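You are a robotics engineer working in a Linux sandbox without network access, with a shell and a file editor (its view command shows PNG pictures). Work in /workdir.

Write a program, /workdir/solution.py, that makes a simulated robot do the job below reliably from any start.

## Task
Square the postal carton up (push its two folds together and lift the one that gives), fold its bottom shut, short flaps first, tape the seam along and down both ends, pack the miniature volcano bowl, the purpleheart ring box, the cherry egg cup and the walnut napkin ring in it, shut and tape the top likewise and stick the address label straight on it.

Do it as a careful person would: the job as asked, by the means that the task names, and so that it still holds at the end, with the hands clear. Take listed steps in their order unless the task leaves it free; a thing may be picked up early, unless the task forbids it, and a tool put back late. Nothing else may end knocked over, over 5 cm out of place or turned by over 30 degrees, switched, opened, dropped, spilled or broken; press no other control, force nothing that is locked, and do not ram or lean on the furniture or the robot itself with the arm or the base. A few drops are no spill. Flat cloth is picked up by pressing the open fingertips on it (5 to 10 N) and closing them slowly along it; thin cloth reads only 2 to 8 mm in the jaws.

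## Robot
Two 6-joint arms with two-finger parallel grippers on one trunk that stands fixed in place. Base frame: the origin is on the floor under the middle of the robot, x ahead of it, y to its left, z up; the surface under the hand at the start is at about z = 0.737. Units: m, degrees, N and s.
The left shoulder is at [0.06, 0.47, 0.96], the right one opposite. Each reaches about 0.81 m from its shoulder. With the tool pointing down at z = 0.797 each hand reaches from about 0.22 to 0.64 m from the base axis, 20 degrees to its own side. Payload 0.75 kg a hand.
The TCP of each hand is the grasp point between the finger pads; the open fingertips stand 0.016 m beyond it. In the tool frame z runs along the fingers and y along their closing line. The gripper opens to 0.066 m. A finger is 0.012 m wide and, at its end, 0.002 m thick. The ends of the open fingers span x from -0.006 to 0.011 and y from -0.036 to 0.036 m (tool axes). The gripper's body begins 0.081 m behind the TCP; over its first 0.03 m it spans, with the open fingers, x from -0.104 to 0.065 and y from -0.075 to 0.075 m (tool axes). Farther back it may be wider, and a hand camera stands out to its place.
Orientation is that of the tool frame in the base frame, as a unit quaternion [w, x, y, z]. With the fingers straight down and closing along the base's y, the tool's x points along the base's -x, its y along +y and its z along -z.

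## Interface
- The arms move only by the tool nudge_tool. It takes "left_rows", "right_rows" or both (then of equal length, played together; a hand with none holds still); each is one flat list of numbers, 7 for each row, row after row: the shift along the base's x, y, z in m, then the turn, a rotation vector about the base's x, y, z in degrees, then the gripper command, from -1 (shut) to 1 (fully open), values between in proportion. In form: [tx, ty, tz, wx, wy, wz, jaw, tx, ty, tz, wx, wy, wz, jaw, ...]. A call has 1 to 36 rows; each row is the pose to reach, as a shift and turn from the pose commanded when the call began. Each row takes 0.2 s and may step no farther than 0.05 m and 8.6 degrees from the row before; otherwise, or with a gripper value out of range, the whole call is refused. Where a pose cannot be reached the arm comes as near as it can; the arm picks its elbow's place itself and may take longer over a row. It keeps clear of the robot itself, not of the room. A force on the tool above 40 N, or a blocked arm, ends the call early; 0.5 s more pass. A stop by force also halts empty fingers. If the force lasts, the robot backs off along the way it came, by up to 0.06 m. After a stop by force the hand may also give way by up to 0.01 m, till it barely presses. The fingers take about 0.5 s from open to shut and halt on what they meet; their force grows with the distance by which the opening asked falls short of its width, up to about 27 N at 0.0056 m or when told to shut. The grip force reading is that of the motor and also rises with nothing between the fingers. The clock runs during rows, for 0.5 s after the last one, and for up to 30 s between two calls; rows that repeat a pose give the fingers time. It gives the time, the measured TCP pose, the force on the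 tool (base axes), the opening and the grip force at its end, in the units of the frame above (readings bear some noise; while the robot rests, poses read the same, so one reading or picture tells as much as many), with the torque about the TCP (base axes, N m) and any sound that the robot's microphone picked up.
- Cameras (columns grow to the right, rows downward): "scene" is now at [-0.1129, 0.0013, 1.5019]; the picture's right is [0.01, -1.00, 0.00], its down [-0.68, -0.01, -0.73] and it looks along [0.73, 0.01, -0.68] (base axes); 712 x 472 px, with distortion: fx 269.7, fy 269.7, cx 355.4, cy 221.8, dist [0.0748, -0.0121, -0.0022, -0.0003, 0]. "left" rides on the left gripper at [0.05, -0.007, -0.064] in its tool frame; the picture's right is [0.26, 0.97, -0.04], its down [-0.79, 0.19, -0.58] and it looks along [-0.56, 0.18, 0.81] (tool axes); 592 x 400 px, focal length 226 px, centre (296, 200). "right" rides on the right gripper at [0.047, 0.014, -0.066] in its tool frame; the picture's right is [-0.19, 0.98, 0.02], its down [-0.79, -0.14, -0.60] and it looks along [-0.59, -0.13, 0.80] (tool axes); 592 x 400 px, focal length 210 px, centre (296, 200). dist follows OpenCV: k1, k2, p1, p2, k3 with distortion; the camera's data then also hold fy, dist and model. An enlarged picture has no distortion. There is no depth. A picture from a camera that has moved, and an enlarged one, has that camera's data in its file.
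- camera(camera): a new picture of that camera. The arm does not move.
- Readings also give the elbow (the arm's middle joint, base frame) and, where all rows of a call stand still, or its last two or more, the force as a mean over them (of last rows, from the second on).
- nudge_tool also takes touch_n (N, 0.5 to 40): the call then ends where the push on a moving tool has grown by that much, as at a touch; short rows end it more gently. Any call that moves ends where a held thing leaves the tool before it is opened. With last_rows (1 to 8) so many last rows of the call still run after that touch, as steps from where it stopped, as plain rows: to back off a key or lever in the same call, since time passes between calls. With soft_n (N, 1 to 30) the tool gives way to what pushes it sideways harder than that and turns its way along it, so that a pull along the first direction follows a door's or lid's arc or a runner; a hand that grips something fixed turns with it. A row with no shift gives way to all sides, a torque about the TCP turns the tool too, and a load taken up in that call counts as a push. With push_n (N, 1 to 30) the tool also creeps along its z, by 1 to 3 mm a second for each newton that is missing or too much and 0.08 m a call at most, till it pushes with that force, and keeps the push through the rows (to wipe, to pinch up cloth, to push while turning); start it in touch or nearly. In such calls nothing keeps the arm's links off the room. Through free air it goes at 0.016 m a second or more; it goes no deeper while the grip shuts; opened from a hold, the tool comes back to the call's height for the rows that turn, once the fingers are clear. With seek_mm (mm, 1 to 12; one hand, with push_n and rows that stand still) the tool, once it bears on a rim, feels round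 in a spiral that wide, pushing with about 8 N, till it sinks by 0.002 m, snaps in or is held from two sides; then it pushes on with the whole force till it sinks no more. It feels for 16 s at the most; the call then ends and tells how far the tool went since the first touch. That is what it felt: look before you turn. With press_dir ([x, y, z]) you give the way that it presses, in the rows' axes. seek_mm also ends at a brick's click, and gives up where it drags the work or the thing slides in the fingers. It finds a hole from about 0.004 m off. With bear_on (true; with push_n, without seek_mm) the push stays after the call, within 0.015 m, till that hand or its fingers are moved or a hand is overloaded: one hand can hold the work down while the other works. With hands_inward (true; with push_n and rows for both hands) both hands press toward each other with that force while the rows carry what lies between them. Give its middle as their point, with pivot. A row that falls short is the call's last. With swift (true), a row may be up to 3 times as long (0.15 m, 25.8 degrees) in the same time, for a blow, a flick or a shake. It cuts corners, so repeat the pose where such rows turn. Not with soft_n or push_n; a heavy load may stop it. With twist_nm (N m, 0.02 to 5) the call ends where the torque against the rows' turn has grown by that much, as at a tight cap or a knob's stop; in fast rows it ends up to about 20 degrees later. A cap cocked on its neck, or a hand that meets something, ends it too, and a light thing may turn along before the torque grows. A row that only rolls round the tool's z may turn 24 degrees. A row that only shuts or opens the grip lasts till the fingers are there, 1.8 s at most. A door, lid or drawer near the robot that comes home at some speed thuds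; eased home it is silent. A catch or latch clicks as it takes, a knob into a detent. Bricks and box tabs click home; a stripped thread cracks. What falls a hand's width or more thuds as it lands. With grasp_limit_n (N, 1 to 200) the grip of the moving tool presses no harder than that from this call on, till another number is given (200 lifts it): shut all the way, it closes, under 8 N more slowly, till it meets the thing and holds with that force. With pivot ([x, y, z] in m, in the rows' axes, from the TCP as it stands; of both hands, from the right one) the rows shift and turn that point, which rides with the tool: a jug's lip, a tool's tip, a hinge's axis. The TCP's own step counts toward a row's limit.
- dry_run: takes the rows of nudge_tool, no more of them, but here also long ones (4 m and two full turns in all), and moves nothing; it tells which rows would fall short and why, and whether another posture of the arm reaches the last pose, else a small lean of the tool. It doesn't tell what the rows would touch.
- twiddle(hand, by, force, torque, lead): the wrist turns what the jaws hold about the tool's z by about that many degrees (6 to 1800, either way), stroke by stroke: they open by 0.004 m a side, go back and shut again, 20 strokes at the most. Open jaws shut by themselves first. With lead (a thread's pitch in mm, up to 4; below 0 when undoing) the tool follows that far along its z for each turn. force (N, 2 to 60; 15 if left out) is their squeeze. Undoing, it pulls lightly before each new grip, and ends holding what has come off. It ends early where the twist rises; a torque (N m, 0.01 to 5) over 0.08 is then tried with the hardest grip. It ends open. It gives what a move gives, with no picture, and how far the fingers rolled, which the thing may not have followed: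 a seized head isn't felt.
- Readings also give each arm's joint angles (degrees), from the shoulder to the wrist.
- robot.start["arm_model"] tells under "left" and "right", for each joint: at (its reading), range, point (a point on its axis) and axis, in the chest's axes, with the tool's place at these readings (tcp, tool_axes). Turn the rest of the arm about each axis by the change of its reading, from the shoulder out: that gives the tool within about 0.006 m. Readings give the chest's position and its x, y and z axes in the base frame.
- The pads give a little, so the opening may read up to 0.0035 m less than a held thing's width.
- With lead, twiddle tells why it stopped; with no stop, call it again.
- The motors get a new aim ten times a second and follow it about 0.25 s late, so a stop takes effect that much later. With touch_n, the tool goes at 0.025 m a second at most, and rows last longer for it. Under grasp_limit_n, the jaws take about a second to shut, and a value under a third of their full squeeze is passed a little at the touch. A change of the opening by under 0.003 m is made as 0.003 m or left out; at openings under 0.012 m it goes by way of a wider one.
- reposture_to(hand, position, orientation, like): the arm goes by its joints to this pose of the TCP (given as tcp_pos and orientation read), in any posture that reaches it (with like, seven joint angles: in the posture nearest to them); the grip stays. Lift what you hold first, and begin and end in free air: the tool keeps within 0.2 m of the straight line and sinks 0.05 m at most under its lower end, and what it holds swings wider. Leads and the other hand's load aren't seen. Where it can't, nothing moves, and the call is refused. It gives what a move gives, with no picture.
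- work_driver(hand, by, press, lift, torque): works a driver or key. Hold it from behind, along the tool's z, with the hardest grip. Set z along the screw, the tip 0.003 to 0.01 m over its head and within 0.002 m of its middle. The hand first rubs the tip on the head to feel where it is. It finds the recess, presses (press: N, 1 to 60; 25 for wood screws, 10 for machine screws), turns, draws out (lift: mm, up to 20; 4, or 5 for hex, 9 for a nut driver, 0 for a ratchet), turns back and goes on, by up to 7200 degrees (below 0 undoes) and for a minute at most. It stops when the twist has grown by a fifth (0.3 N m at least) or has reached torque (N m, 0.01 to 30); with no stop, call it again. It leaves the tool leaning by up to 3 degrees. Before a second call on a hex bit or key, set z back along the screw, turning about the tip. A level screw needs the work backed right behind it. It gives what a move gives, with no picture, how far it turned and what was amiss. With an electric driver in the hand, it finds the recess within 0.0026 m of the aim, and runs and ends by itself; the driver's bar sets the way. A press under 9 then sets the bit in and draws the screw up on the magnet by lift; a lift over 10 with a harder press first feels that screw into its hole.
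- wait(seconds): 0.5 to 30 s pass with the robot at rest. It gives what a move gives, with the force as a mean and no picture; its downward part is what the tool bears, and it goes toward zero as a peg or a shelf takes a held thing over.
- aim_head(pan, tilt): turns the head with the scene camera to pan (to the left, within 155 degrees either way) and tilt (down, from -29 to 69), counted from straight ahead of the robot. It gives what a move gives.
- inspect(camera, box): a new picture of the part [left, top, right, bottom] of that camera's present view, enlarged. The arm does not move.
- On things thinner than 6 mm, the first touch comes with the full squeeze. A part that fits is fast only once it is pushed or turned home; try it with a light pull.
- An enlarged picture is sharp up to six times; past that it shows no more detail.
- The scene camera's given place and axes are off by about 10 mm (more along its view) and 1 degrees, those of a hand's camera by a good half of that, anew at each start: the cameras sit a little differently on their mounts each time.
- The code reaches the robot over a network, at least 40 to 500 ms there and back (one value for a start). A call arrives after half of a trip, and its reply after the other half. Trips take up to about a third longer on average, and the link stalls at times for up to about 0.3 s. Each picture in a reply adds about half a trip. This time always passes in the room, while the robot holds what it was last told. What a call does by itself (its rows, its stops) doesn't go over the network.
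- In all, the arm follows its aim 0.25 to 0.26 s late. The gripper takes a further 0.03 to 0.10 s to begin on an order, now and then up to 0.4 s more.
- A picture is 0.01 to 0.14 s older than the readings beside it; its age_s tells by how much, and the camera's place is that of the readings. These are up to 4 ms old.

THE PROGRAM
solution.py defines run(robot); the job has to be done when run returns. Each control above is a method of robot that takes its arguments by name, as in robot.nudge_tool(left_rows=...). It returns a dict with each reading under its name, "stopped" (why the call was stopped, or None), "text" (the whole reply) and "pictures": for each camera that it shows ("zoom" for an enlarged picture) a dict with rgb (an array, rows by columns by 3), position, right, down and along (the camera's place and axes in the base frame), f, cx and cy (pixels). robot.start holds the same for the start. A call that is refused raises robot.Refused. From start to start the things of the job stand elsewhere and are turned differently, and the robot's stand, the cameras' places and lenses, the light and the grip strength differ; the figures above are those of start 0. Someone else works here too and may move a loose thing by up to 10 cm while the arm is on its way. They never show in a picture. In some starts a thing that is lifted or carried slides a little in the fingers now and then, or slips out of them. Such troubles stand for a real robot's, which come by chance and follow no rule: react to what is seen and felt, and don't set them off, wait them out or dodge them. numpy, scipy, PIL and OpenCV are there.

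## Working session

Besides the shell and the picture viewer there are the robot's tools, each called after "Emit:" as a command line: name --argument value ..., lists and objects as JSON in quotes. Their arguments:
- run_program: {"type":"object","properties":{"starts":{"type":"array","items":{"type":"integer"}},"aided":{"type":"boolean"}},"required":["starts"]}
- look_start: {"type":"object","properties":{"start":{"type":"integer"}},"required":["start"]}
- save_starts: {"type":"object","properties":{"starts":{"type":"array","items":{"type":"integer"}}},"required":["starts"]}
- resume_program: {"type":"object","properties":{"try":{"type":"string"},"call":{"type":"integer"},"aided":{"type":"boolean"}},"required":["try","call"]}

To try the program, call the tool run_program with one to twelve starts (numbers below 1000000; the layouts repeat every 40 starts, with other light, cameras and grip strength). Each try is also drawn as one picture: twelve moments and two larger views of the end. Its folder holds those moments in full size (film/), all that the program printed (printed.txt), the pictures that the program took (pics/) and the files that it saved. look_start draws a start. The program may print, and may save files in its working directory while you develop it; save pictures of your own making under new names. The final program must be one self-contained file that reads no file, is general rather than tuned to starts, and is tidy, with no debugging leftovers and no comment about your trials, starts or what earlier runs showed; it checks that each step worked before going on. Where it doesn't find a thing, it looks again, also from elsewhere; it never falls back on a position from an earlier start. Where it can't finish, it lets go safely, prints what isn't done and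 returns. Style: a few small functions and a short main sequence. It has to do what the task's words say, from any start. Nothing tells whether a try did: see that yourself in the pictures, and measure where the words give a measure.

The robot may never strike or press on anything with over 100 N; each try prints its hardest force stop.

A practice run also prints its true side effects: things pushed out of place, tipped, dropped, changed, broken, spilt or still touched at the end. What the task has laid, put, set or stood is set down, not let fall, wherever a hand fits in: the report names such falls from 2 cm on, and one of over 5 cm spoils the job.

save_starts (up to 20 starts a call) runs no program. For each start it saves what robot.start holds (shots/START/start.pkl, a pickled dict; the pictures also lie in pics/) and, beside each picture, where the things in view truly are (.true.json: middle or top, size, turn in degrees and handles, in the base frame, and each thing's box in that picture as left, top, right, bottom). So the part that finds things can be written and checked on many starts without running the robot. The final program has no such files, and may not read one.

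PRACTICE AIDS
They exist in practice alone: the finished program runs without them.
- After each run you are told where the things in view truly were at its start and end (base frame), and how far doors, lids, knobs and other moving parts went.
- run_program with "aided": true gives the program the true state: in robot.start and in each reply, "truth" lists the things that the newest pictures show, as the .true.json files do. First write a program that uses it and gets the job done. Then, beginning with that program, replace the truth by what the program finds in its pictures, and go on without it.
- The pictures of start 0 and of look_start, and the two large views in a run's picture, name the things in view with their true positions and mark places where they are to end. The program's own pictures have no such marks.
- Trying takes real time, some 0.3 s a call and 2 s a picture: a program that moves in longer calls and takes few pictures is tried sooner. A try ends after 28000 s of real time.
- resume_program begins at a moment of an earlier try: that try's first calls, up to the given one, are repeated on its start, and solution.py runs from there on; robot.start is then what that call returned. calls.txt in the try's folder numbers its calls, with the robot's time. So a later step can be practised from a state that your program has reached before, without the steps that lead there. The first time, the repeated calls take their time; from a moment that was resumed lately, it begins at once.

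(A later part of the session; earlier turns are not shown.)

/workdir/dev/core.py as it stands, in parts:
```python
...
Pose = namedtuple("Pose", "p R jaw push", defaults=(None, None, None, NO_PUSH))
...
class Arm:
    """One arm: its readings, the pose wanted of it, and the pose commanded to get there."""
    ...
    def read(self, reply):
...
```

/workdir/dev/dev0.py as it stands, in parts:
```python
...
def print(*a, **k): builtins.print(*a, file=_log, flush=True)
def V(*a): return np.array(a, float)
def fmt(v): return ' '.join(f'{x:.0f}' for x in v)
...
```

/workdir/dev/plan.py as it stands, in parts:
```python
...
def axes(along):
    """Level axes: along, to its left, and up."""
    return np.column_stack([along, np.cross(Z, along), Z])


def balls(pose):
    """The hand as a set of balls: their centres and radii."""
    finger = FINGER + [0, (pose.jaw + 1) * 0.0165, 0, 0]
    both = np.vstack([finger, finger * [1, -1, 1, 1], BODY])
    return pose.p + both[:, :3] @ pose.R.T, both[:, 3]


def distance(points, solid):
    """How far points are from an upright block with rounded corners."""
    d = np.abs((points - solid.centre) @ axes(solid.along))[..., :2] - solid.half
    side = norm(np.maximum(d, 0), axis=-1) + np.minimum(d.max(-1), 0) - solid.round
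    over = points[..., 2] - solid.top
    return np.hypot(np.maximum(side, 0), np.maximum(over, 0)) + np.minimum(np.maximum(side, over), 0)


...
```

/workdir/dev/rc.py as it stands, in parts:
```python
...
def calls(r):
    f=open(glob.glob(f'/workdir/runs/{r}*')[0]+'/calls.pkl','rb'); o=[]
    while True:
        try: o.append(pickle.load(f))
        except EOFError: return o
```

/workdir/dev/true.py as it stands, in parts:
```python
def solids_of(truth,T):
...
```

```bash
cd /workdir/dev; cat e2.py; echo ------; cat e5.py; echo -----; cat long0.py; echo ----; cat gun0.py; echo ----; cat fl.py; cat e3.py | head -60
```

```text
def folds(b,M,al,be,F,leans,off=-.015):
    u,v,w=M.T; a_,b_=np.radians([al,be])
    A=b+.21*(-np.cos(b_)*u+np.sin(b_)*w); C=b+.15*(np.cos(a_)*u+np.sin(a_)*w); d=unit(C-A)
    out=np.interp(al+be,[0,90,160],[0,.002,.005])
    ax=lambda s,l: tool_axes(s*u*np.sin(np.radians(l))-w*np.cos(np.radians(l)),-v)
    return tip_at(A-out*d+off*v,ax(1,leans[0]),SHUT,F*d),tip_at(C+out*d+off*v,ax(-1,leans[1]),SHUT,-F*d)
def both(g,pairs,**k): return g.move(*map(list,zip(*pairs)),**k)
def moved(P,R,about,shift): return P._replace(p=about+shift+R@(P.p-about),R=R@P.R,push=R@P.push)
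def run(robot):
    g = Rig(robot); g.T=T=g.truth['postal carton']['foot_top_z'][0]
    g.call('aim_head', pan=-10, tilt=52)
    c,u,v=frame(g); M=np.column_stack([u,v,Z]); b=c+.105*u+.004*Z
    L,R=folds(b,M,2,0,0,(36,32))
    up=lambda P,d: P._replace(p=P.p+d)
    g.swing(up(L,.12*Z-.01*u),up(R,.12*Z+.01*u))
    g.move(up(L,.03*Z-.01*u),up(R,.03*Z+.01*u),free=True)
    g.move(up(L,-.002*Z-.01*u),up(R,.01*u),step=.01)
    L,R=folds(b,M,2,0,5,(36,32)); both(g,[(L,R)],step=.005)
    both(g,[folds(b,M,14,0,9,(36,32)),folds(b,M,18,0,17,(36,32))],step=.008); snap(g)
    both(g,[folds(b,M,a,0,F,(36,l)) for a,F,l in((26,12,35),(36,8,40),(48,5,45),(60,4,50),(75,3,60))],step=.012); snap(g)
    both(g,[folds(b,M,a,be,F,l) for a,be,F,l in((80,8,3,(42,65)),(85,18,3,(55,70)),(92,28,3.5,(70,80)))],step=.012); snap(g,V(.42,-.13,.9))
    both(g,[folds(b,M,a,be,F,l) for a,be,F,l in((100,38,4,(85,88)),(110,45,4,(90,90)))],step=.012); snap(g,V(.42,-.13,.9))
    print('AC',norm(g.left.tip-g.right.tip))
    L,R=folds(b+.06*Z,M,85,45.4,2.5,(90,90)); both(g,[(L,R)],step=.012); snap(g,V(.42,-.13,.9))
    m=(L.p+R.p)/2; aim=V(.42,-.13,m[2])
    both(g,[[moved(P,turn(u,-90*t),m,(aim-m)*t) for P in (L,R)] for t in np.linspace(0,1,7)[1:]],step=.012,swing=4); snap(g,V(.42,-.13,.9))
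------
def run(robot):
    g=Rig(robot); g.verbose=False; survey(g); T=g.T; K=('postal','left wall')
    p=V(.3,-.12,1.05); w=unit(p-g.cam['position']); z=unit(Y-w*(w@Y))
    for x in (np.cross(w,z),-w):
        g.swing(right=Pose(p,tool_axes(z,x),-.5)); zoom(g,g.right.p-.04*z,.08); print(g.right.p,g.right.R.tolist())
    g.swing(Pose(V(.4,.1,.9),DOWN),Pose(V(.4,-.3,.9),DOWN))
    for l,cam,rl in ((24,1,0),(32,1,0),(24,-1,0),(32,-1,0),(16,-1,0),(16,1,0)):
        c,u,v=frame(g); side=-25 if bearing(u)>-80 else 20
        def P(a=2,F=0,out=0,z=0,down=(0,0)):
            a=np.radians(a); C=c+.105*u+.15*(np.cos(a)*u+np.sin(a)*Z)+.004*Z
            return (tip_at(c-.117*u+z*Z+.003*Z,turn(v,-l)@turn(u,side)@tool_axes(-Z,cam*u),SHUT,-down[0]*Z),tip_at(C+(.01+out)*u+(z-.009)*Z,tool_axes(lean(-u,rl),u),.3,-F*u-down[1]*Z))
        g.swing(*P(z=.09,out=.008)); both(g,[P(z=.025,out=.008)],free=True)
        both(g,[P(out=.008,down=(8,1)),P(down=(8,1)),P(2,6,-.005,down=(8,0))],step=.008)
        for a,F in ((9,11),(10,18)):
            g.move(right=P(a,F,-.005)[1],step=.008,hold=1); snap(g,c-.08*u,.08,K)
        errs(g); g.move(right=[P(2,5,-.005)[1],P(out=.005)[1]],step=.008); both(g,[P(z=.09,out=.008)])
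-----
def run(robot):
    g = Rig(robot); T=g.T
    def rd(): g.call('camera',camera='scene'); tell(g,('flap','left wall','postal'))
    H=[hinge(g,'front'),hinge(g,'back')]; u=unit(hinge(g,'left')[1])
    def P(a,r,t=.004,F=0):
        return [tip_at(onflap(h,a,r,t),tool_axes(-Z+s*u*.8+h[1]*l,c),SHUT,F*unit(onflap(h,a,r,0)-onflap(h,a,r,1))) for h,s,l,c in zip(H,(1,-1),(.3,0),(-X,-X))]
    both(g,[P(0,.058,F=1),P(15,.058,F=6),P(45,.062,F=7)],step=.006); rd()
    both(g,[P(70,.06,F=6),P(90,.055,F=6)],step=.006); g.call('wait',seconds=8); snap(g,S0)
    both(g,[P(70,.055),P(30,.08)],step=.015); snap(g,S0)
    g.move(right=Pose(g.right.p+.15*u+.03*Z))
    m=(hinge(g,'front')[0]+hinge(g,'back')[0])/2; u=unit(hinge(g,'left')[1])
    R=tool_axes(lean(u,35),u)
    g.swing(tip_at(m-.06*u+.08*Z,tool_axes(lean(u,35),-u),OPEN))
    g.move(tip_at(m-.06*u+.004*Z,g.left.goal.R,OPEN,-11*Z),step=.008); snap(g,S0)
----
ROLLER=V(.141,-.05,0)
def gun_axes(d,phi):
    x=-Z*np.cos(np.radians(phi))+d*np.sin(np.radians(phi)); z=np.cross(Z,d)
    return np.column_stack([x,np.cross(z,x),z])
def measure(g,update=True):
    a=g.right
    if g.truth.get('tape gun',dict(n=0))['n']!=g.n: zoom(g,a.p,.12)
    if g.truth.get('tape gun',dict(n=0))['n']!=g.n: print('no gun'); return
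    c,G=gun_true(g,a.R@g.G); o=a.R.T@(c+G@ROLLER-a.p); Gt=a.R.T@G
    if update: g.G=Gt; g.o=o
    B=np.column_stack([g.d,np.cross(Z,g.d),Z]); x=B.T@G[:,0]; z=B.T@G[:,2]
    print('  roller(box)',fmt(B.T@(c+G@ROLLER-g.m)*1000),'phi',fmt([np.degrees(np.arctan2(x[0],-x[2]))]),'skew,roll',fmt(np.degrees(z[[0,2]])),'in tool',fmt(o*1000),fmt(rotvec(Gt@np.diag([1,-1,-1.]))))
def gun(g,s,h,phi,Fs=0,Fz=0,l=0):
    R=gun_axes(g.d,phi)@g.G.T; return Pose(g.m+s*g.d+h*Z+l*np.cross(Z,g.d)-R@g.o,R,None,Fs*g.d+(Fz+4.4)*Z)
----
def both(g,pairs,**k): return g.move(*map(list,zip(*pairs)),**k)
def hinge(g,name,end='bottom'):
    t=g.truth[f'{name} {end} flap']; m=V(*g.truth['inside']['top']); p=V(*t['pivot']); n=unit(np.cross(Z,t['axis'])); n*=np.sign(n@(m-p)); return p,n
def onflap(h,a,r,t=.004):
    p,n=h; a=np.radians(a); return p+r*(np.cos(a)*Z+np.sin(a)*n)+t*(np.sin(a)*Z-np.cos(a)*n)
up=lambda P,d: P._replace(p=P.p+d)
S0=V(.42,-.13,.88)
def run(robot):
    g = Rig(robot); T=g.T; g.verbose=False
    def look(s=-.1): snap(g,g.m+s*g.d,.08,('postal',)); measure(g); g.say(g.right)
    h=-.025
    for phi,tr in ((0,((-.115,3),(-.10,5),(-.09,6))),(40,((-.118,2),(-.11,4),(-.105,6)))):
        g.move(right=gun(g,-.135,h,phi),step=.008); measure(g); o=g.o; G=g.G
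        for s,F in tr:
            g.o=o; g.G=G; g.move(right=gun(g,s,h,phi,F),step=.005); look()
        g.o=o; g.G=G; g.move(right=gun(g,-.14,h,phi),step=.008)
    look()
```

```bash
cd /workdir; ls runs | tail -12; ls runs/045_start1 runs/045_start1/film; cat dev/tools.py dev/off.py dev/rc.py dev/layouts.py dev/mont.py dev/last.sh
```

```text
042_start13
042_start3
042_start4
042_start8
043_start11
043_start3
043_start8
044_start11
044_start8
045_start1
045_start11
045_start8
runs/045_start1:
calls.pkl
calls.txt
film
film.png
log.txt
pics
printed.txt
solution.py
start.pkl
states.pkl

runs/045_start1/film:
00_0s.png
01_6s.png
02_6s.png
03_6s.png
04_15s.png
05_15s.png
06_21s.png
07_21s.png
08_26s.png
09_34s.png
10_34s.png
11_38s.png
import sys, json, glob, numpy as np, cv2
sys.path.insert(0,'/workdir/dev')
from PIL import Image
X,Y,Z=np.eye(3)
def project(cam, P):
    d = np.asarray(P, float) - cam['position']
    x, y, z = d @ cam['right'], d @ cam['down'], d @ cam['along']
    x, y = x / z, y / z
    if 'dist' in cam:
        k1, k2, p1, p2, k3 = cam['dist']; r2 = x * x + y * y; s = 1 + k1 * r2 + k2 * r2 * r2 + k3 * r2 ** 3
        x, y = x * s + 2 * p1 * x * y + p2 * (r2 + 2 * x * x), y * s + p1 * (r2 + 2 * y * y) + 2 * p2 * x * y
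    return np.stack([cam['cx'] + cam['f'] * x, cam['cy'] + cam.get('fy', cam['f']) * y], -1)
def load(f):
    c={k:(np.array(v) if isinstance(v,list) else v) for k,v in json.load(open(f.replace('.png','.json'))).items()}
    c['rgb']=np.array(Image.open(f).convert('RGB')); return c
def rect(cam,o,a,b,ra,rb,res,grid=0.02,gamma=0.7):
    A,B=np.meshgrid(np.arange(ra[0],ra[1],res),np.arange(rb[0],rb[1],res))
    uv=project(cam,o+A[...,None]*a+B[...,None]*b).astype(np.float32)
    im=cv2.remap(cam['rgb'],uv[...,0],uv[...,1],cv2.INTER_LINEAR)
    im=(255*(im/255.)**gamma).astype(np.uint8)
    if grid:
        ov=im.copy()
        for k in range(int(np.ceil(ra[0]/grid)),int(ra[1]/grid)+1):
            x=int(round((k*grid-ra[0])/res)); cv2.line(ov,(x,0),(x,im.shape[0]),(0,255,255),1); cv2.putText(im,str(round(k*grid*1000)),(x+1,10),0,0.35,(255,255,0))
        for k in range(int(np.ceil(rb[0]/grid)),int(rb[1]/grid)+1):
            y=int(round((k*grid-rb[0])/res)); cv2.line(ov,(0,y),(im.shape[1],y),(0,255,255),1); cv2.putText(im,str(round(k*grid*1000)),(0,y-1),0,0.35,(255,255,0))
        im=cv2.addWeighted(im,0.75,ov,0.25,0)
    return im
def save(im,f='/workdir/pics/m.png'): Image.fromarray(im).save(f)
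import os; os.chdir('/tmp')
for f in ('core','plan','dev0','true'): exec(open(f'/workdir/dev/{f}.py').read())
del print
import sys; sys.path.insert(0,'/workdir/dev')
from layouts import things
from types import SimpleNamespace as NS
LA,RA=NS(side='left'),NS(side='right')
import pickle,glob
def calls(r):
    f=open(glob.glob(f'/workdir/runs/{r}*')[0]+'/calls.pkl','rb'); o=[]
    while True:
        try: o.append(pickle.load(f))
        except EOFError: return o
import pickle,json,glob,os,numpy as np,cv2
def things(s):
    T={}
    for f in glob.glob(f'/workdir/shots/{s}/pics/*.true.json'):
        for t in json.load(open(f))['things']: T[t['name']]=t
    f=f'/workdir/runs/007_start{s}/data.pkl'
    if os.path.exists(f):
        for t in pickle.load(open(f,'rb'))['truth'].values(): T[t['name']]=t
    return T
if __name__=='__main__':
  W=np.full((5*190,4*370,3),255,np.uint8); names=set()
  for s in range(20):
    T=things(s); im=W[s//4*190:s//4*190+190,s%4*370:s%4*370+370]; names|=set(T)
    px=lambda p:(int((.55-p[1])*300),int((.8-p[0])*300))
    for x in np.arange(.2,.8,.1): cv2.line(im,px((x,.55)),px((x,-.65)),(225,)*3)
    for y in np.arange(-.6,.55,.1): cv2.line(im,px((.2,y)),px((.78,y)),(150,)*3 if abs(y)<.01 else (225,)*3)
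    def box(c,sz,yaw,col):
        u=np.array([np.cos(np.radians(yaw)),np.sin(np.radians(yaw))]); v=np.array([-u[1],u[0]])
        cv2.polylines(im,[np.array([px(np.array(c[:2])+a*u*sz[0]/2+b*v*sz[1]/2) for a,b in((1,1),(1,-1),(-1,-1),(-1,1))])],True,col)
    for n,t in T.items():
        if n=='postal carton':
            y=np.radians(t['yaw']); box(np.array(t['centre'][:2])+.075*np.array([np.cos(y),np.sin(y)]),(.36,.251),t['yaw'],(160,100,0))
        elif 'postal' in n or 'size' not in t: continue
        elif any(k in n for k in('bowl','ring','cup')): cv2.circle(im,px(t['centre']),7,(0,160,0),-1)
        else: box(t['centre'],t['size'],t.get('yaw',0),(255,0,0) if 'gun' in n else (0,0,255) if 'label' in n else (0,0,0))
    cv2.putText(im,str(s),(3,14),0,.5,(0,0,0))
  cv2.imwrite('/workdir/pics/m.png',W[...,::-1]); print([n for n in names if 'postal' not in n])
#!/usr/bin/env python3
import sys, glob, os
from PIL import Image, ImageDraw
# usage: mont.py cols width files...
cols, w = int(sys.argv[1]), int(sys.argv[2]); fs = sys.argv[3:]
h = w*2//3
rows = (len(fs)+cols-1)//cols
W = Image.new('RGB', (w*cols, h*rows))
for i, f in enumerate(fs):
    im = Image.open(f).convert('RGB'); im.thumbnail((w,h)) if im.width>=w else None
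    if im.width<w and im.height<h:
        s=min(w/im.width,h/im.height); im=im.resize((int(im.width*s),int(im.height*s)))
    im = im.point(lambda v: int(255*(v/255)**0.75))
    ImageDraw.Draw(im).text((3,3), os.path.basename(f), fill=(255,255,0))
    W.paste(im, (w*(i%cols), h*(i//cols)))
W.save('/workdir/pics/m.png')
#!/bin/bash
# usage: last.sh [cols] [width] [count] [pattern]
cd /workdir; d=$(ls -d runs/* | sort -V | tail -1); echo $d; cut -c1-220 $d/log.txt; tail -5 $d/printed.txt
dev/mont.py ${1:-3} ${2:-480} $(ls $d/pics/*.png | grep -v -e '/000_' -e _scene | grep -E "${4:-.}" | sort -V | tail -${3:-12})
```

View /workdir/start0/pics/000_scene.png

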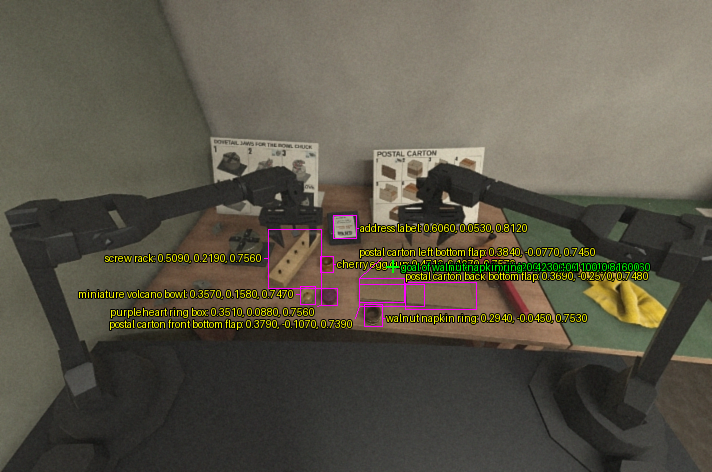

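```bash
cd /workdir; ls runs/007_start8/pics | head -30; cat runs/045_start8/log.txt | cut -c1-250 | head -20; cat runs/043_start3/solution.py | sed -n '/^def on_folds/,/^def on_walls/p'; cat runs/043_start3/log.txt | cut -c1-200
```

```text
000_left.json
000_left.png
000_right.json
000_right.png
000_scene.json
000_scene.png
004_zoom.json
004_zoom.png
005_zoom.json
005_zoom.png
006_zoom.json
006_zoom.png
009_zoom.json
009_zoom.png
011_zoom.json
011_zoom.png
013_zoom.json
013_zoom.png
016_zoom.json
016_zoom.png
018_zoom.json
018_zoom.png
  T 11 lw:2 postal carton [0.426, -0.071, 0.74] yaw -60.0 tilt 0
grip [  0.45   0.   -20.     0.7    0.     0.  ]
  ! 14 ['stopped in row 5 (left hand): the force on the tool passed its limit at 40 N (the readings are from after the stop); the commanded pose is now the measured one']
  ! 17 ['stopped in row 6 (left hand): the force on the tool passed its limit at 40 N (the readings are from after the stop); the commanded pose is now the measured one']
      ['0 -0 0', '-1 0 0']
  T 20 lw:2 postal carton [0.402, -0.039, 0.74] yaw -58.0 tilt 0
  T 25 lw:2 postal carton [0.407, -0.033, 0.74] yaw -59.0 tilt 0
def on_folds(middle, u, sides, angle=2, force=0.0, out=0.0, down=(0, 0), lean=36):
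    """The left fingertips at the left fold, the backs of the right fingers at the right one."""
    a = np.radians(angle)
    left = middle - LONG / 2 * u
    right = middle + LONG / 2 * u + SHORT * (np.cos(a) * u + np.sin(a) * Z) + BOARD * Z
    way = unit(right - left)
    return (tip_at(left - (0.003 + out) * u + 0.002 * Z, fold_axes(u, lean, sides[0]), SHUT, force * u * (way @ u) - down[0] * Z),
            tip_at(right + (0.005 + out) * u - 0.009 * Z, fold_axes(u, 8, sides[1]), SHUT, -force * way - down[1] * Z))


def fold_grip(g, middle, u, solids):
    """Where along the folds, and with which leans aside, both hands fit in best."""
    def best(i, arm, at):
        return max((ease(arm, [on_folds(at + z * Z, u, (side, side), out=0.008)[i] for z in (0, 0.08)], solids) - abs(side) / 80, side)
                   for side in range(-20, 31, 10))
    grips = [(shift, [best(i, arm, middle + shift * np.cross(Z, u)) for i, arm in enumerate((g.left, g.right))])
             for shift in np.linspace(-0.03, 0.03, 5)]
    shift, (left, right) = max(grips, key=lambda grip: min(grip[1])[0] - 10 * abs(grip[0]))
    print('grip', shift, left, right)
    return shift, (left[1], right[1])


def on_walls(centre, M, half, leans, force=0.0, out=0.0, cameras=(1, 1)):
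grip -0.03 (0.625, 30) (np.float64(0.7976925947267319), -10)
0.0
  T 12 lw:17 postal carton [0.424, -0.179, 0.744] yaw -74.0 tilt 0
      ['1 0 1', '-3 -6 -3']
  T 15 lw:72 postal carton [0.387, -0.163, 0.745] yaw -86.0 tilt 1
      ['-5 -8 5', '4 -0 1']
  T 20 lw:33 postal carton [0.388, -0.047, 0.744] yaw -93.0 tilt 0
      ['4 4 -3', '-8 6 -8']
  T 23 lw:33 postal carton [0.388, -0.047, 0.744] yaw -93.0 tilt 0
      ['4 4 -2', '-2 1 -2']
  T 28 lw:21 postal carton [0.394, -0.038, 0.744] yaw -95.0 tilt 0
      ['2 -2 5', '-7 7 -4']
      ['11 3 3', '-9 8 -4']
  T 31 lw:20 postal carton [0.392, -0.038, 0.744] yaw -95.0 tilt 0
      ['-1 -1 -4', '-1 -3 -5']
```

View /workdir/pics/lay.png

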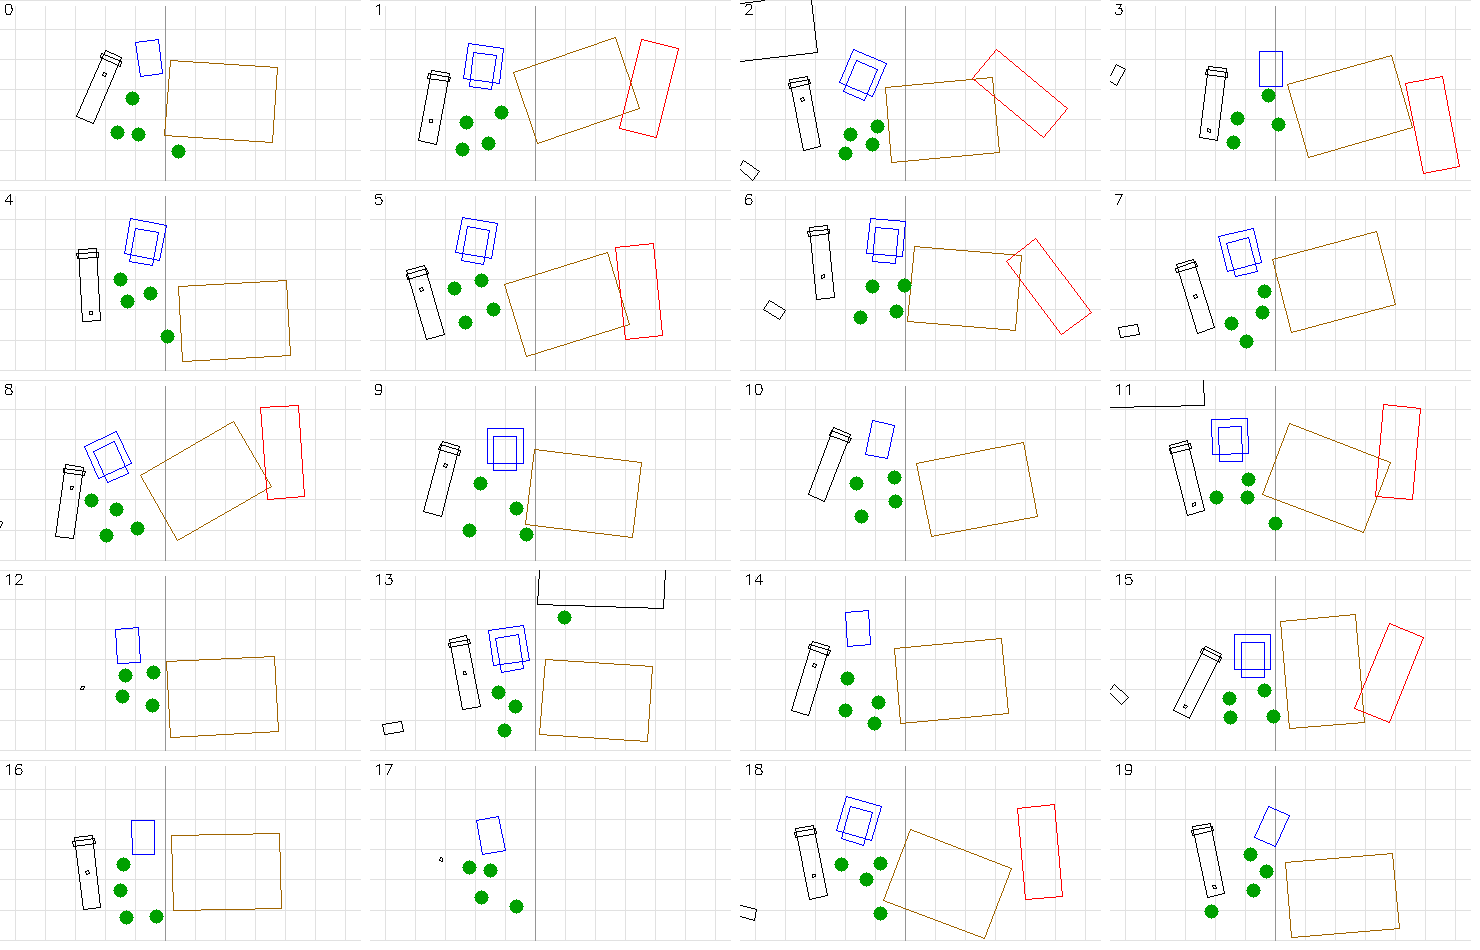

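```bash
cd /workdir/dev; cat > /tmp/a.py <<'E'
import sys; sys.path.insert(0,'/workdir/dev')
from rc import calls; import numpy as np
np.set_printoptions(precision=1,suppress=True,linewidth=200)
for r in ('045_start8','045_start1/','045_start11'):
  C=calls(r.rstrip('/')) if not r.endswith('/') else None
  if C is None: continue
  for i in (11,12,13,14,15,16):
    n,k,x=C[i]; print(r,i+1,n,np.array(x['left_tcp_pos'])*1000,x['left_contact_force'],x['left_moment'],x['left_joint angles'])
    if i==13: print(np.array(k['left_rows']).reshape(-1,7)*[1e3,1e3,1e3,1,1,1,1])
E
python3 /tmp/a.py; cat ident.py | head -50; tail -8 ../runs/045_start8/printed.txt; head -20 ../runs/045_start8/calls.txt | cut -c1-150
```

```text
045_start8 12 nudge_tool [370.2  40.1 830.4] [0.3, 0.3, 2.4] [0.04, 0.01, 0.0] [43.7, 32.4, 0.0, 99.2, 59.6, 34.2, 19.9]
045_start8 13 nudge_tool [372.3  39.6 781.7] [-2.6, 2.9, 3.7] [0.19, -0.11, 0.12] [43.7, 38.8, 0.0, 99.3, 69.7, 30.8, 8.9]
045_start8 14 nudge_tool [380.3  31.4 780.2] [2.6, -1.3, 3.0] [0.6, -0.36, 0.27] [43.8, 40.1, 0.0, 97.9, 73.4, 29.6, 3.1]
[[ -3.6   0.8 -13.9   0.5   0.3  -0.6  -1. ]
 [ -5.2   2.7 -25.5   1.    0.6  -0.7  -1. ]
 [ -6.8   4.6 -37.1   1.4   0.8  -0.7  -1. ]
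 [ -6.    1.  -38.    1.6   1.   -0.8  -1. ]
 [ -5.1  -3.2 -38.6   1.6   1.   -0.9  -1. ]]
045_start8 15 reposture_to [380.2  31.5 780.3] [-2.9, 2.7, 0.2] [-0.01, -0.02, 0.04] [43.8, 40.1, 0.0, 97.8, 73.1, 29.7, 3.4]
045_start8 16 reposture_to [380.2  31.5 780.3] [-3.0, 3.0, 0.7] [-0.01, -0.05, 0.03] [43.8, 40.1, 0.0, 97.8, 73.0, 29.7, 3.4]
045_start8 17 nudge_tool [388.6  24.4 780.2] [-1.9, 2.5, 5.2] [0.71, -0.54, 0.52] [43.9, 41.3, 0.0, 95.5, 72.3, 29.3, 4.7]
045_start11 12 nudge_tool [541.6  21.3 833.6] [-7.2, 4.6, 1.9] [0.03, 0.03, -0.03] [35.2, 53.6, 0.0, 56.7, 39.2, 45.2, -1.4]
045_start11 13 nudge_tool [550.4  15.  810.1] [-13.9, 11.3, 23.5] [2.38, 0.13, 1.06] [35.1, 57.4, 0.0, 55.0, 42.6, 41.7, -5.2]
045_start11 14 nudge_tool [552.2  13.1 812. ] [0.5, -0.2, 4.6] [0.69, 0.02, 0.04] [35.2, 57.4, 0.0, 54.9, 43.4, 41.0, -6.1]
[[ -8.9   1.4 -26.8   1.2   1.1  -0.7  -1. ]
 [-11.3   3.3 -40.7   1.7   1.6  -0.8  -1. ]
 [-13.8   5.4 -54.5   2.3   2.1  -0.9  -1. ]
 [-14.5   3.3 -55.9   2.6   2.3  -0.5  -1. ]
 [-16.   -0.4 -56.5   2.6   2.3  -0.5  -1. ]]
045_start11 15 reposture_to [552.6  12.9 812.1] [0.4, 0.4, 2.7] [0.15, 0.06, 0.11] [35.2, 57.4, 0.0, 54.9, 43.4, 40.9, -6.1]
045_start11 16 reposture_to [552.6  12.9 812.1] [-0.4, -0.3, 1.6] [0.19, 0.06, 0.07] [35.2, 57.4, 0.0, 54.9, 43.4, 40.8, -6.1]
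045_start11 17 nudge_tool [554.5  10.9 812.8] [0.5, -2.2, 4.7] [0.64, 0.0, 0.03] [35.2, 57.6, 0.0, 54.7, 43.9, 40.3, -6.9]
import pickle,sys,glob
exec(open('/workdir/dev/core.py').read())
np.set_printoptions(precision=3,suppress=True,linewidth=200)
I=[0,1,3,4,5,6]
def jac(s,q):
    p,R=tool_pose(s,q); J=[]
    for i in I:
        p2,R2=tool_pose(s,q+0.001*np.eye(7)[i]); J.append(np.r_[np.degrees(p2-p),rotvec(R2@R.T)]/0.001)
    return np.array(J).T
def calls(d):
    f=open(d+'/calls.pkl','rb')
    while True:
        try: yield pickle.load(f)
        except EOFError: return
def grav(s,q):
    def H(q):
        p,R=tool_pose(s,q); return np.array([.306*np.cos(np.radians(q[1]+KINK)),p[2]-.2*R[2,2],R[2,2],R[2,0]])
    return np.array([np.degrees(H(q+.001*np.eye(7)[i])-H(q))/.001 for i in I])
def data(d,s):
    st=pickle.load(open(d+'/start.pkl','rb')); a=Arm(s,st); p,R=a.sent[0],DOWN; out=[]; ql=a.q
    for n,k,r in calls(d):
        if s+'_rows' in k:
            row=np.array(k[s+'_rows'][-7:]); p=p+row[:3]; R=Rot.from_rotvec(np.radians(row[3:6])).as_matrix()@R
        if 'reach' in r['text'] or r['stopped']: break
        a.read(r); q=joints(s,a.p,a.R,a.q); qc=joints(s,p,R,q); J=jac(s,q)
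        out.append((q[I],(qc-q)[I],J.T@np.r_[a.force,r[s+'_moment']],grav(s,q),(q-ql)[I],(a.q-q)[I],np.degrees(np.linalg.inv(J)[:,:3]))); ql=q
    return [np.array(x) for x in zip(*out)]
if __name__=='__main__':
  for d in sorted(glob.glob('/workdir/runs/019_*')):
    for s in SIDE:
        q,dq,tau,G,mv,dev,Ji=data(d,s); print(d[-7:],s,len(q),'q dev',np.abs(dev).max(0))
        o=[]
        for j in range(6):
            A=np.c_[-tau[:,j],np.ones(len(q)),G[:,j,1]+.09*G[:,j,2]]; x=np.linalg.lstsq(A,dq[:,j],rcond=1e-6)[0]
            o.append(f"K{57.3/x[0]:.0f} b{x[1]:.2f} s{x[2]:.1f} r{np.std(A@x-dq[:,j]):.2f}/{np.std(dq[:,j]):.2f}")
        print('  ',' | '.join(o))
  File "solution.py", line 518, in run
    overbend(g,see_tube(g,48))
               ~~~~~~~~^^^^^^
  File "solution.py", line 402, in see_tube
    assert r.angle>expect-15,r
           ^^^^^^^^^^^^^^^^^
AssertionError: Tube(centre=array([ 0.407, -0.033,  0.739]), yaw=-59.0, angle=2.0)
1 1.5 s aim_head
2 6.2 s nudge_tool
3 6.5 s camera
4 6.8 s inspect
5 7.2 s inspect
6 7.5 s inspect
7 7.8 s inspect
8 8.2 s inspect
9 8.5 s inspect
10 12.6 s nudge_tool
11 12.8 s inspect
12 17.3 s nudge_tool
13 18.4 s nudge_tool
14 20.0 s nudge_tool
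15 20.9 s reposture_to
16 21.9 s reposture_to
17 23.8 s nudge_tool
18 24.8 s reposture_to
19 25.7 s reposture_to
20 25.9 s inspect
```

```bash
cd /workdir; dev/mont.py 2 712 runs/045_start8/film/06_21s.png runs/045_start8/pics/020_zoom.png; cat > /tmp/a.py <<'E'
exec(open('/workdir/dev/off.py').read()); exec(open('/workdir/dev/steps.py').read())
from rc import calls
C=calls('045_start8'); tr={}
for n,k,r in C[:12]:
    t=r.get('truth') or []
    for x in (t['things'] if isinstance(t,dict) else t): tr[x['name']]=x
S=solids_of(tr,.739); a=Arm('left',C[13][2]); c,r=balls(Pose(a.p,a.R,-1))
for n,s in S.items(): d=distance(c,s)-r; print(n,s.centre,s.top,round(d.min()*1000),a.R.T@(c[d.argmin()]-a.p))
E
python3 /tmp/a.py
```

```text
miniature volcano bowl [0.369 0.163 0.739] 0.76 32 [-0.     0.06  -0.089]
purpleheart ring box [0.399 0.245 0.739] 0.778 77 [ 0.     0.06  -0.118]
cherry egg cup [0.306 0.091 0.739] 0.778 34 [-0.     0.06  -0.089]
walnut napkin ring [0.281 0.194 0.739] 0.77 64 [-0.     0.06  -0.089]
red hex key [0.493 0.303 0.739] 0.849 107 [-0.088 -0.    -0.12 ]
jaw screw [0.44  0.311 0.739] 0.782 156 [-0.088 -0.    -0.12 ]
label feeder [0.55  0.191 0.739] 0.814 31 [-0.088 -0.    -0.12 ]
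screw rack [0.394 0.318 0.739] 0.776 132 [-0.088 -0.    -0.12 ]
dovetail jaw [0.316 0.653 0.739] 0.766 453 [ 0.    -0.    -0.195]
handle [ 0.4714 -0.4162  0.739 ] 0.783 429 [ 0.004 -0.001  0.014]
roll [ 0.5963 -0.3814  0.739 ] 0.797 401 [-0.004 -0.001  0.014]
roller [ 0.6815 -0.4245  0.739 ] 0.797 504 [-0.004 -0.001  0.014]Traceback (most recent call last):
  File "/workdir/dev/mont.py", line 10, in <module>
    im = Image.open(f).convert('RGB'); im.thumbnail((w,h)) if im.width>=w else None
         ~~~~~~~~~~^^^
    fp = builtins.open(filename, "rb")
FileNotFoundError: [Errno 2] No such file or directory: 'runs/045_start8/film/06_21s.png'
```

View /workdir/pics/m.png

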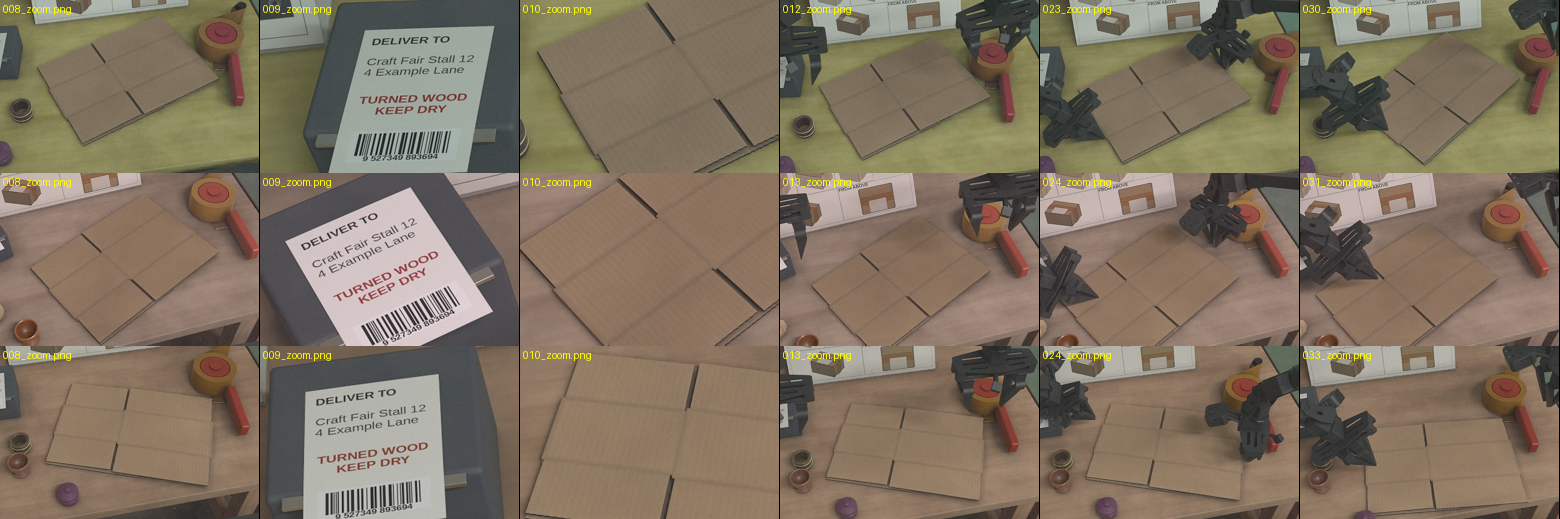

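```bash
cd /workdir; ls runs/045_start8/film runs/045_start8/pics | tr '\n' ' '; cat >> /tmp/a.py <<'E'
for R_,i in (('045_start8',13),('045_start8',16),('045_start11',12),('045_start11',16)):
    C=calls(R_); tr={}
    for n,k,r in C[:12]:
        t=r.get('truth') or []
        for x in (t['things'] if isinstance(t,dict) else t): tr[x['name']]=x
    T=tr['postal carton']['foot_top_z'][0]; S=solids_of(tr,T); a=Arm('left',C[i][2]); s=S['label feeder']; M=axes(s.along)
    print(R_,'tip h',a.tip[2]-T, 'feeder corners in tool',[fmt(1000*a.R.T@(s.centre+M@V(i*s.half[0],j*s.half[1],s.top-T)-a.p)) for i in(1,-1) for j in (1,-1)], 'Z in tool',a.R[2])
    for n,s in S.items():
        if any(k in n for k in('bowl','ring','cup')): print('   ',n,fmt(1000*a.R.T@(V(*s.centre[:2],s.top)-a.p)))
E
python3 /tmp/a.py | tail -20
```

```text
runs/045_start8/film: 00_0s.png 01_6s.png 02_6s.png 03_6s.png 04_13s.png 05_18s.png 06_18s.png 07_24s.png 08_30s.png 09_38s.png 10_38s.png 11_42s.png  runs/045_start8/pics: 000_left.json 000_left.png 000_right.json 000_right.png 000_scene.json 000_scene.png 004_scene.json 004_scene.png 005_zoom.json 005_zoom.png 006_zoom.json 006_zoom.png 007_zoom.json 007_zoom.png 008_zoom.json 008_zoom.png 009_zoom.json 009_zoom.png 010_zoom.json 010_zoom.png 013_zoom.json 013_zoom.png 024_zoom.json 024_zoom.png 031_zoom.json 031_zoom.png 045_start8 tip h 0.029346486532415672 feeder corners in tool ['-259 -24 -107', '-145 -18 -77', '-245 69 -182', '-131 75 -151'] Z in tool [ 0.2362 -0.6288 -0.7408]
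    miniature volcano bowl -32 107 -74
    purpleheart ring box -78 141 -141
    cherry egg cup 52 70 -40
    walnut napkin ring 44 154 -103
045_start8 tip h 0.029373219918149784 feeder corners in tool ['-255 -17 -109', '-140 -10 -80', '-241 76 -185', '-127 83 -155'] Z in tool [ 0.2267 -0.6342 -0.7392]
    miniature volcano bowl -26 114 -79
    purpleheart ring box -74 148 -147
    cherry egg cup 57 77 -46
    walnut napkin ring 49 161 -110
045_start11 tip h 0.05830586088935008 feeder corners in tool ['-107 89 -34', '4 52 -51', '-89 178 -113', '22 141 -130'] Z in tool [-0.3112 -0.5998 -0.7371]
    miniature volcano bowl 173 120 -103
    purpleheart ring box 224 -62 -1
    cherry egg cup 155 34 -50
    walnut napkin ring 97 55 -33
045_start11 tip h 0.06127005921276907 feeder corners in tool ['-101 94 -34', '9 55 -53', '-84 181 -115', '26 142 -134'] Z in tool [-0.3382 -0.6052 -0.7206]
    miniature volcano bowl 178 119 -110
    purpleheart ring box 228 -63 -7
    cherry egg cup 159 35 -56
    walnut napkin ring 103 56 -38
```

```bash
cd /workdir; for s in 8 11; do grep -v '^\[0' runs/044_start$s/log.txt | cut -c1-150; done; dev/mont.py 4 390 $(ls runs/044_start8/pics/*zoom.png | tail -14 | head -10)
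```

```text
[ 0.2996 -0.1214  1.0501] [[0.7122909699834048, 0.6918389032941037, 0.11832373375156863], [-0.0017346349104289671, -0.16684443669934623, 0.98598170621
[ 0.3014 -0.1199  1.0481] [[-0.6830063103381688, 0.7202270000830439, 0.12155430222587754], [0.17668346555327774, 0.0014357595167843532, 0.984266677072
  T 20 lw:2 postal carton [0.42, -0.066, 0.743] yaw -59.0 tilt 1
  T 22 lw:6 postal carton [0.419, -0.065, 0.741] yaw -60.0 tilt 0
      ['-5 11 -16', '-5 9 -2']
  T 29 lw:2 postal carton [0.415, -0.065, 0.74] yaw -59.0 tilt 0
  T 31 lw:2 postal carton [0.415, -0.065, 0.74] yaw -59.0 tilt 0
      ['-4 4 -12', '-36 66 -6']
  ! 37 ['stopped in row 4 (right hand): the force on the tool passed its limit at 41 N (the readings are from after the stop); the commanded pose is n
  T 41 lw:2 postal carton [0.453, -0.101, 0.74] yaw -61.0 tilt 0
  T 43 lw:2 postal carton [0.428, -0.067, 0.74] yaw -60.0 tilt 0
      ['1 -1 0', '-2 55 32']
  ! 44 ['stopped in row 4 (right hand): the force on the tool passed its limit at 40 N (the readings are from after the stop); the commanded pose is n
  ! 49 ['stopped in row 3 (right hand): the force on the tool passed its limit at 46 N (the readings are from after the stop); the commanded pose is n
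  ! 52 ['stopped in row 7 (right hand): the force on the tool passed its limit at 44 N (the readings are from after the stop); the commanded pose is n
  T 54 lw:2 postal carton [0.428, -0.067, 0.74] yaw -60.0 tilt 0
  ! 55 ['stopped in row 7 (right hand): the force on the tool passed its limit at 42 N (the readings are from after the stop); the commanded pose is n
  T 57 lw:2 postal carton [0.411, -0.051, 0.74] yaw -57.0 tilt 0
      ['-1 0 -1', '2 -4 1']
  ! 58 ['stopped in row 8 (right hand): the force on the tool passed its limit at 43 N (the readings are from after the stop); the commanded pose is n
  ! 63 ['stopped in row 3 (right hand): the force on the tool passed its limit at 40 N (the readings are from after the stop); the commanded pose is n
  ! 66 ['stopped in row 6 (right hand): the force on the tool passed its limit at 44 N (the readings are from after the stop); the commanded pose is n
  T 68 lw:2 postal carton [0.408, -0.048, 0.74] yaw -56.0 tilt 0
  T 70 lw:2 postal carton [0.384, -0.026, 0.74] yaw -54.0 tilt 0
      ['-1 0 1', '3 36 29']
  ! 71 ['stopped in row 4 (right hand): the force on the tool passed its limit at 40 N (the readings are from after the stop); the commanded pose is n
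  ! 77 ['stopped in row 2 (right hand): the force on the tool passed its limit at 42 N (the readings are from after the stop); the commanded pose is n
  ! 80 ['stopped in row 5 (right hand): the force on the tool passed its limit at 48 N (the readings are from after the stop); the commanded pose is n
  T 82 lw:2 postal carton [0.384, -0.026, 0.74] yaw -54.0 tilt 0
  ! 83 ['stopped in row 6 (right hand): the force on the tool passed its limit at 42 N (the readings are from after the stop); the commanded pose is n
  T 85 lw:2 postal carton [0.374, -0.02, 0.74] yaw -52.0 tilt 0
      ['1 -3 4', '1 -0 -0']
  ! 86 ['stopped in row 7 (right hand): the force on the tool passed its limit at 41 N (the readings are from after the stop); the commanded pose is n
[ 0.301  -0.1208  1.0493] [[0.7148665580691647, 0.689230147706603, 0.11801528564843006], [-0.0020419530350802018, -0.16671316559719124, 0.986003321923
[ 0.299  -0.1206  1.0464] [[-0.6816337135804688, 0.7225355138832674, 0.11540325683420516], [0.17729809676565078, 0.010080296602759171, 0.9841055697960
  ! 18 ['stopped in row 7 (left hand): the force on the tool passed its limit at 40 N (the readings are from after the stop); the commanded pose is no
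  T 22 lw:2 postal carton [0.501, -0.097, 0.742] yaw -111.0 tilt 0
  T 24 lw:2 postal carton [0.501, -0.097, 0.742] yaw -111.0 tilt 0
      ['1 1 1', '5 35 10']
  ! 29 ['stopped in row 3 (left hand): the force on the tool passed its limit at 45 N (the readings are from after the stop); the commanded pose is no
  T 33 lw:2 postal carton [0.485, -0.107, 0.742] yaw -107.0 tilt 0
  T 35 lw:2 postal carton [0.485, -0.107, 0.742] yaw -107.0 tilt 0
      ['1 -1 3', '3 36 9']
  ! 41 ['stopped in row 9 (left hand): the force on the tool passed its limit at 40 N (the readings are from after the stop); the commanded pose is no
  T 45 lw:2 postal carton [0.464, -0.107, 0.742] yaw -101.0 tilt 0
  T 47 lw:2 postal carton [0.464, -0.107, 0.742] yaw -101.0 tilt 0
      ['0 0 0', '-0 38 6']
  T 54 lw:2 postal carton [0.455, -0.107, 0.745] yaw -98.0 tilt 2
  T 56 lw:2 postal carton [0.456, -0.099, 0.746] yaw -98.0 tilt 2
      ['17 12 3', '1 24 3']
  T 63 lw:2 postal carton [0.456, -0.092, 0.742] yaw -98.0 tilt 0
  T 65 lw:2 postal carton [0.456, -0.092, 0.742] yaw -98.0 tilt 0
      ['-2 4 1', '-1 38 6']
  T 73 lw:2 postal carton [0.454, -0.102, 0.747] yaw -96.0 tilt 3
  T 75 lw:2 postal carton [0.453, -0.094, 0.748] yaw -96.0 tilt 4
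      ['14 13 -1', '1 20 3']
```

View /workdir/pics/m.png

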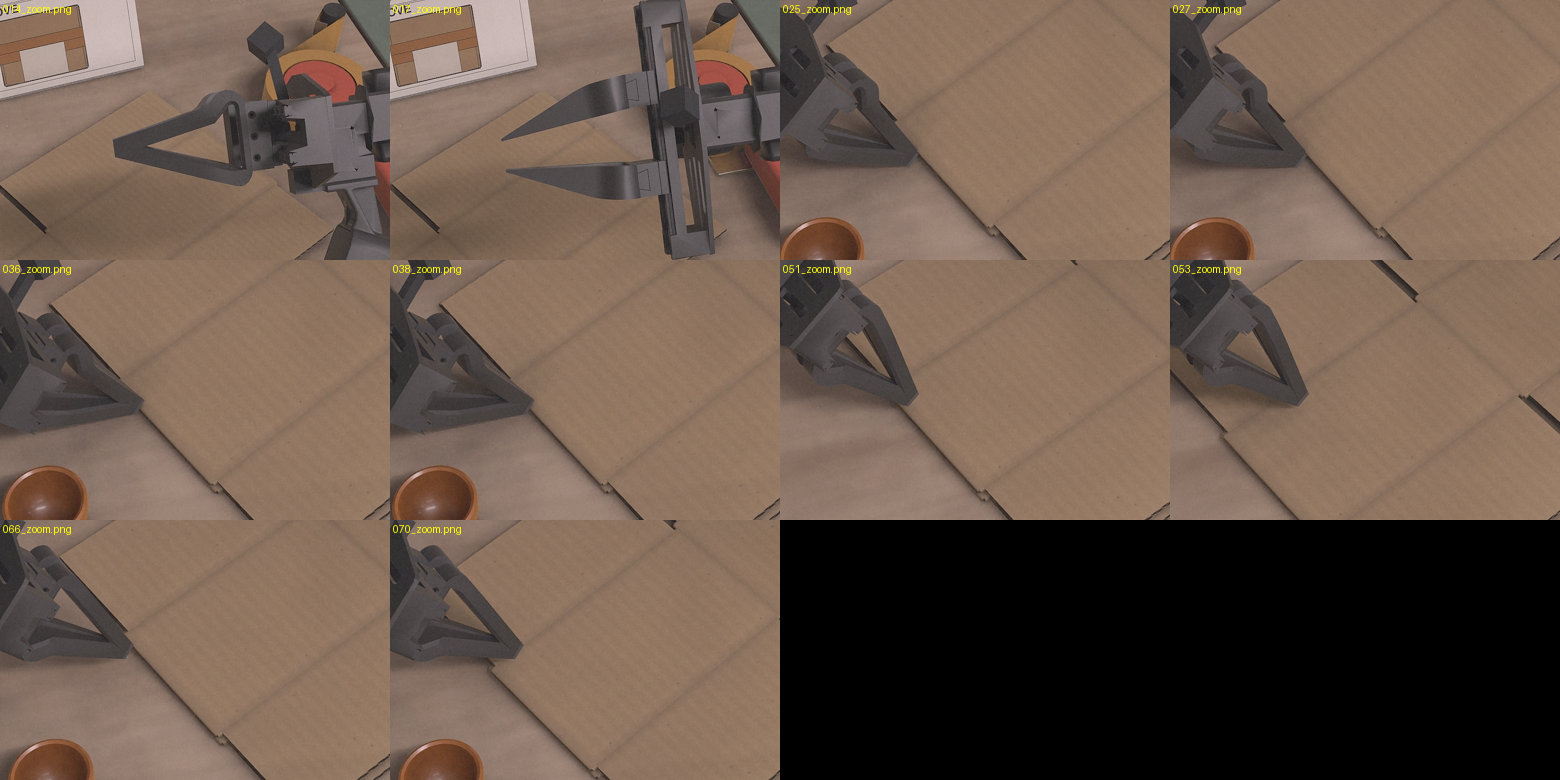

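Emit:
save_starts --starts '[20,21,22,23,24,25,26,27,28,29]'

```text
shots/20: start.pkl, pics/000_scene.true.json, pics/000_right.true.json, pics/000_left.true.json
shots/21: start.pkl, pics/000_scene.true.json, pics/000_right.true.json, pics/000_left.true.json
shots/22: start.pkl, pics/000_scene.true.json, pics/000_right.true.json, pics/000_left.true.json
shots/23: start.pkl, pics/000_scene.true.json, pics/000_right.true.json, pics/000_left.true.json
shots/24: start.pkl, pics/000_scene.true.json, pics/000_right.true.json, pics/000_left.true.json
shots/25: start.pkl, pics/000_scene.true.json, pics/000_right.true.json, pics/000_left.true.json
shots/26: start.pkl, pics/000_scene.true.json, pics/000_right.true.json, pics/000_left.true.json
shots/27: start.pkl, pics/000_scene.true.json, pics/000_right.true.json, pics/000_left.true.json
shots/28: start.pkl, pics/000_scene.true.json, pics/000_right.true.json, pics/000_left.true.json
shots/29: start.pkl, pics/000_scene.true.json, pics/000_right.true.json, pics/000_left.true.json
```

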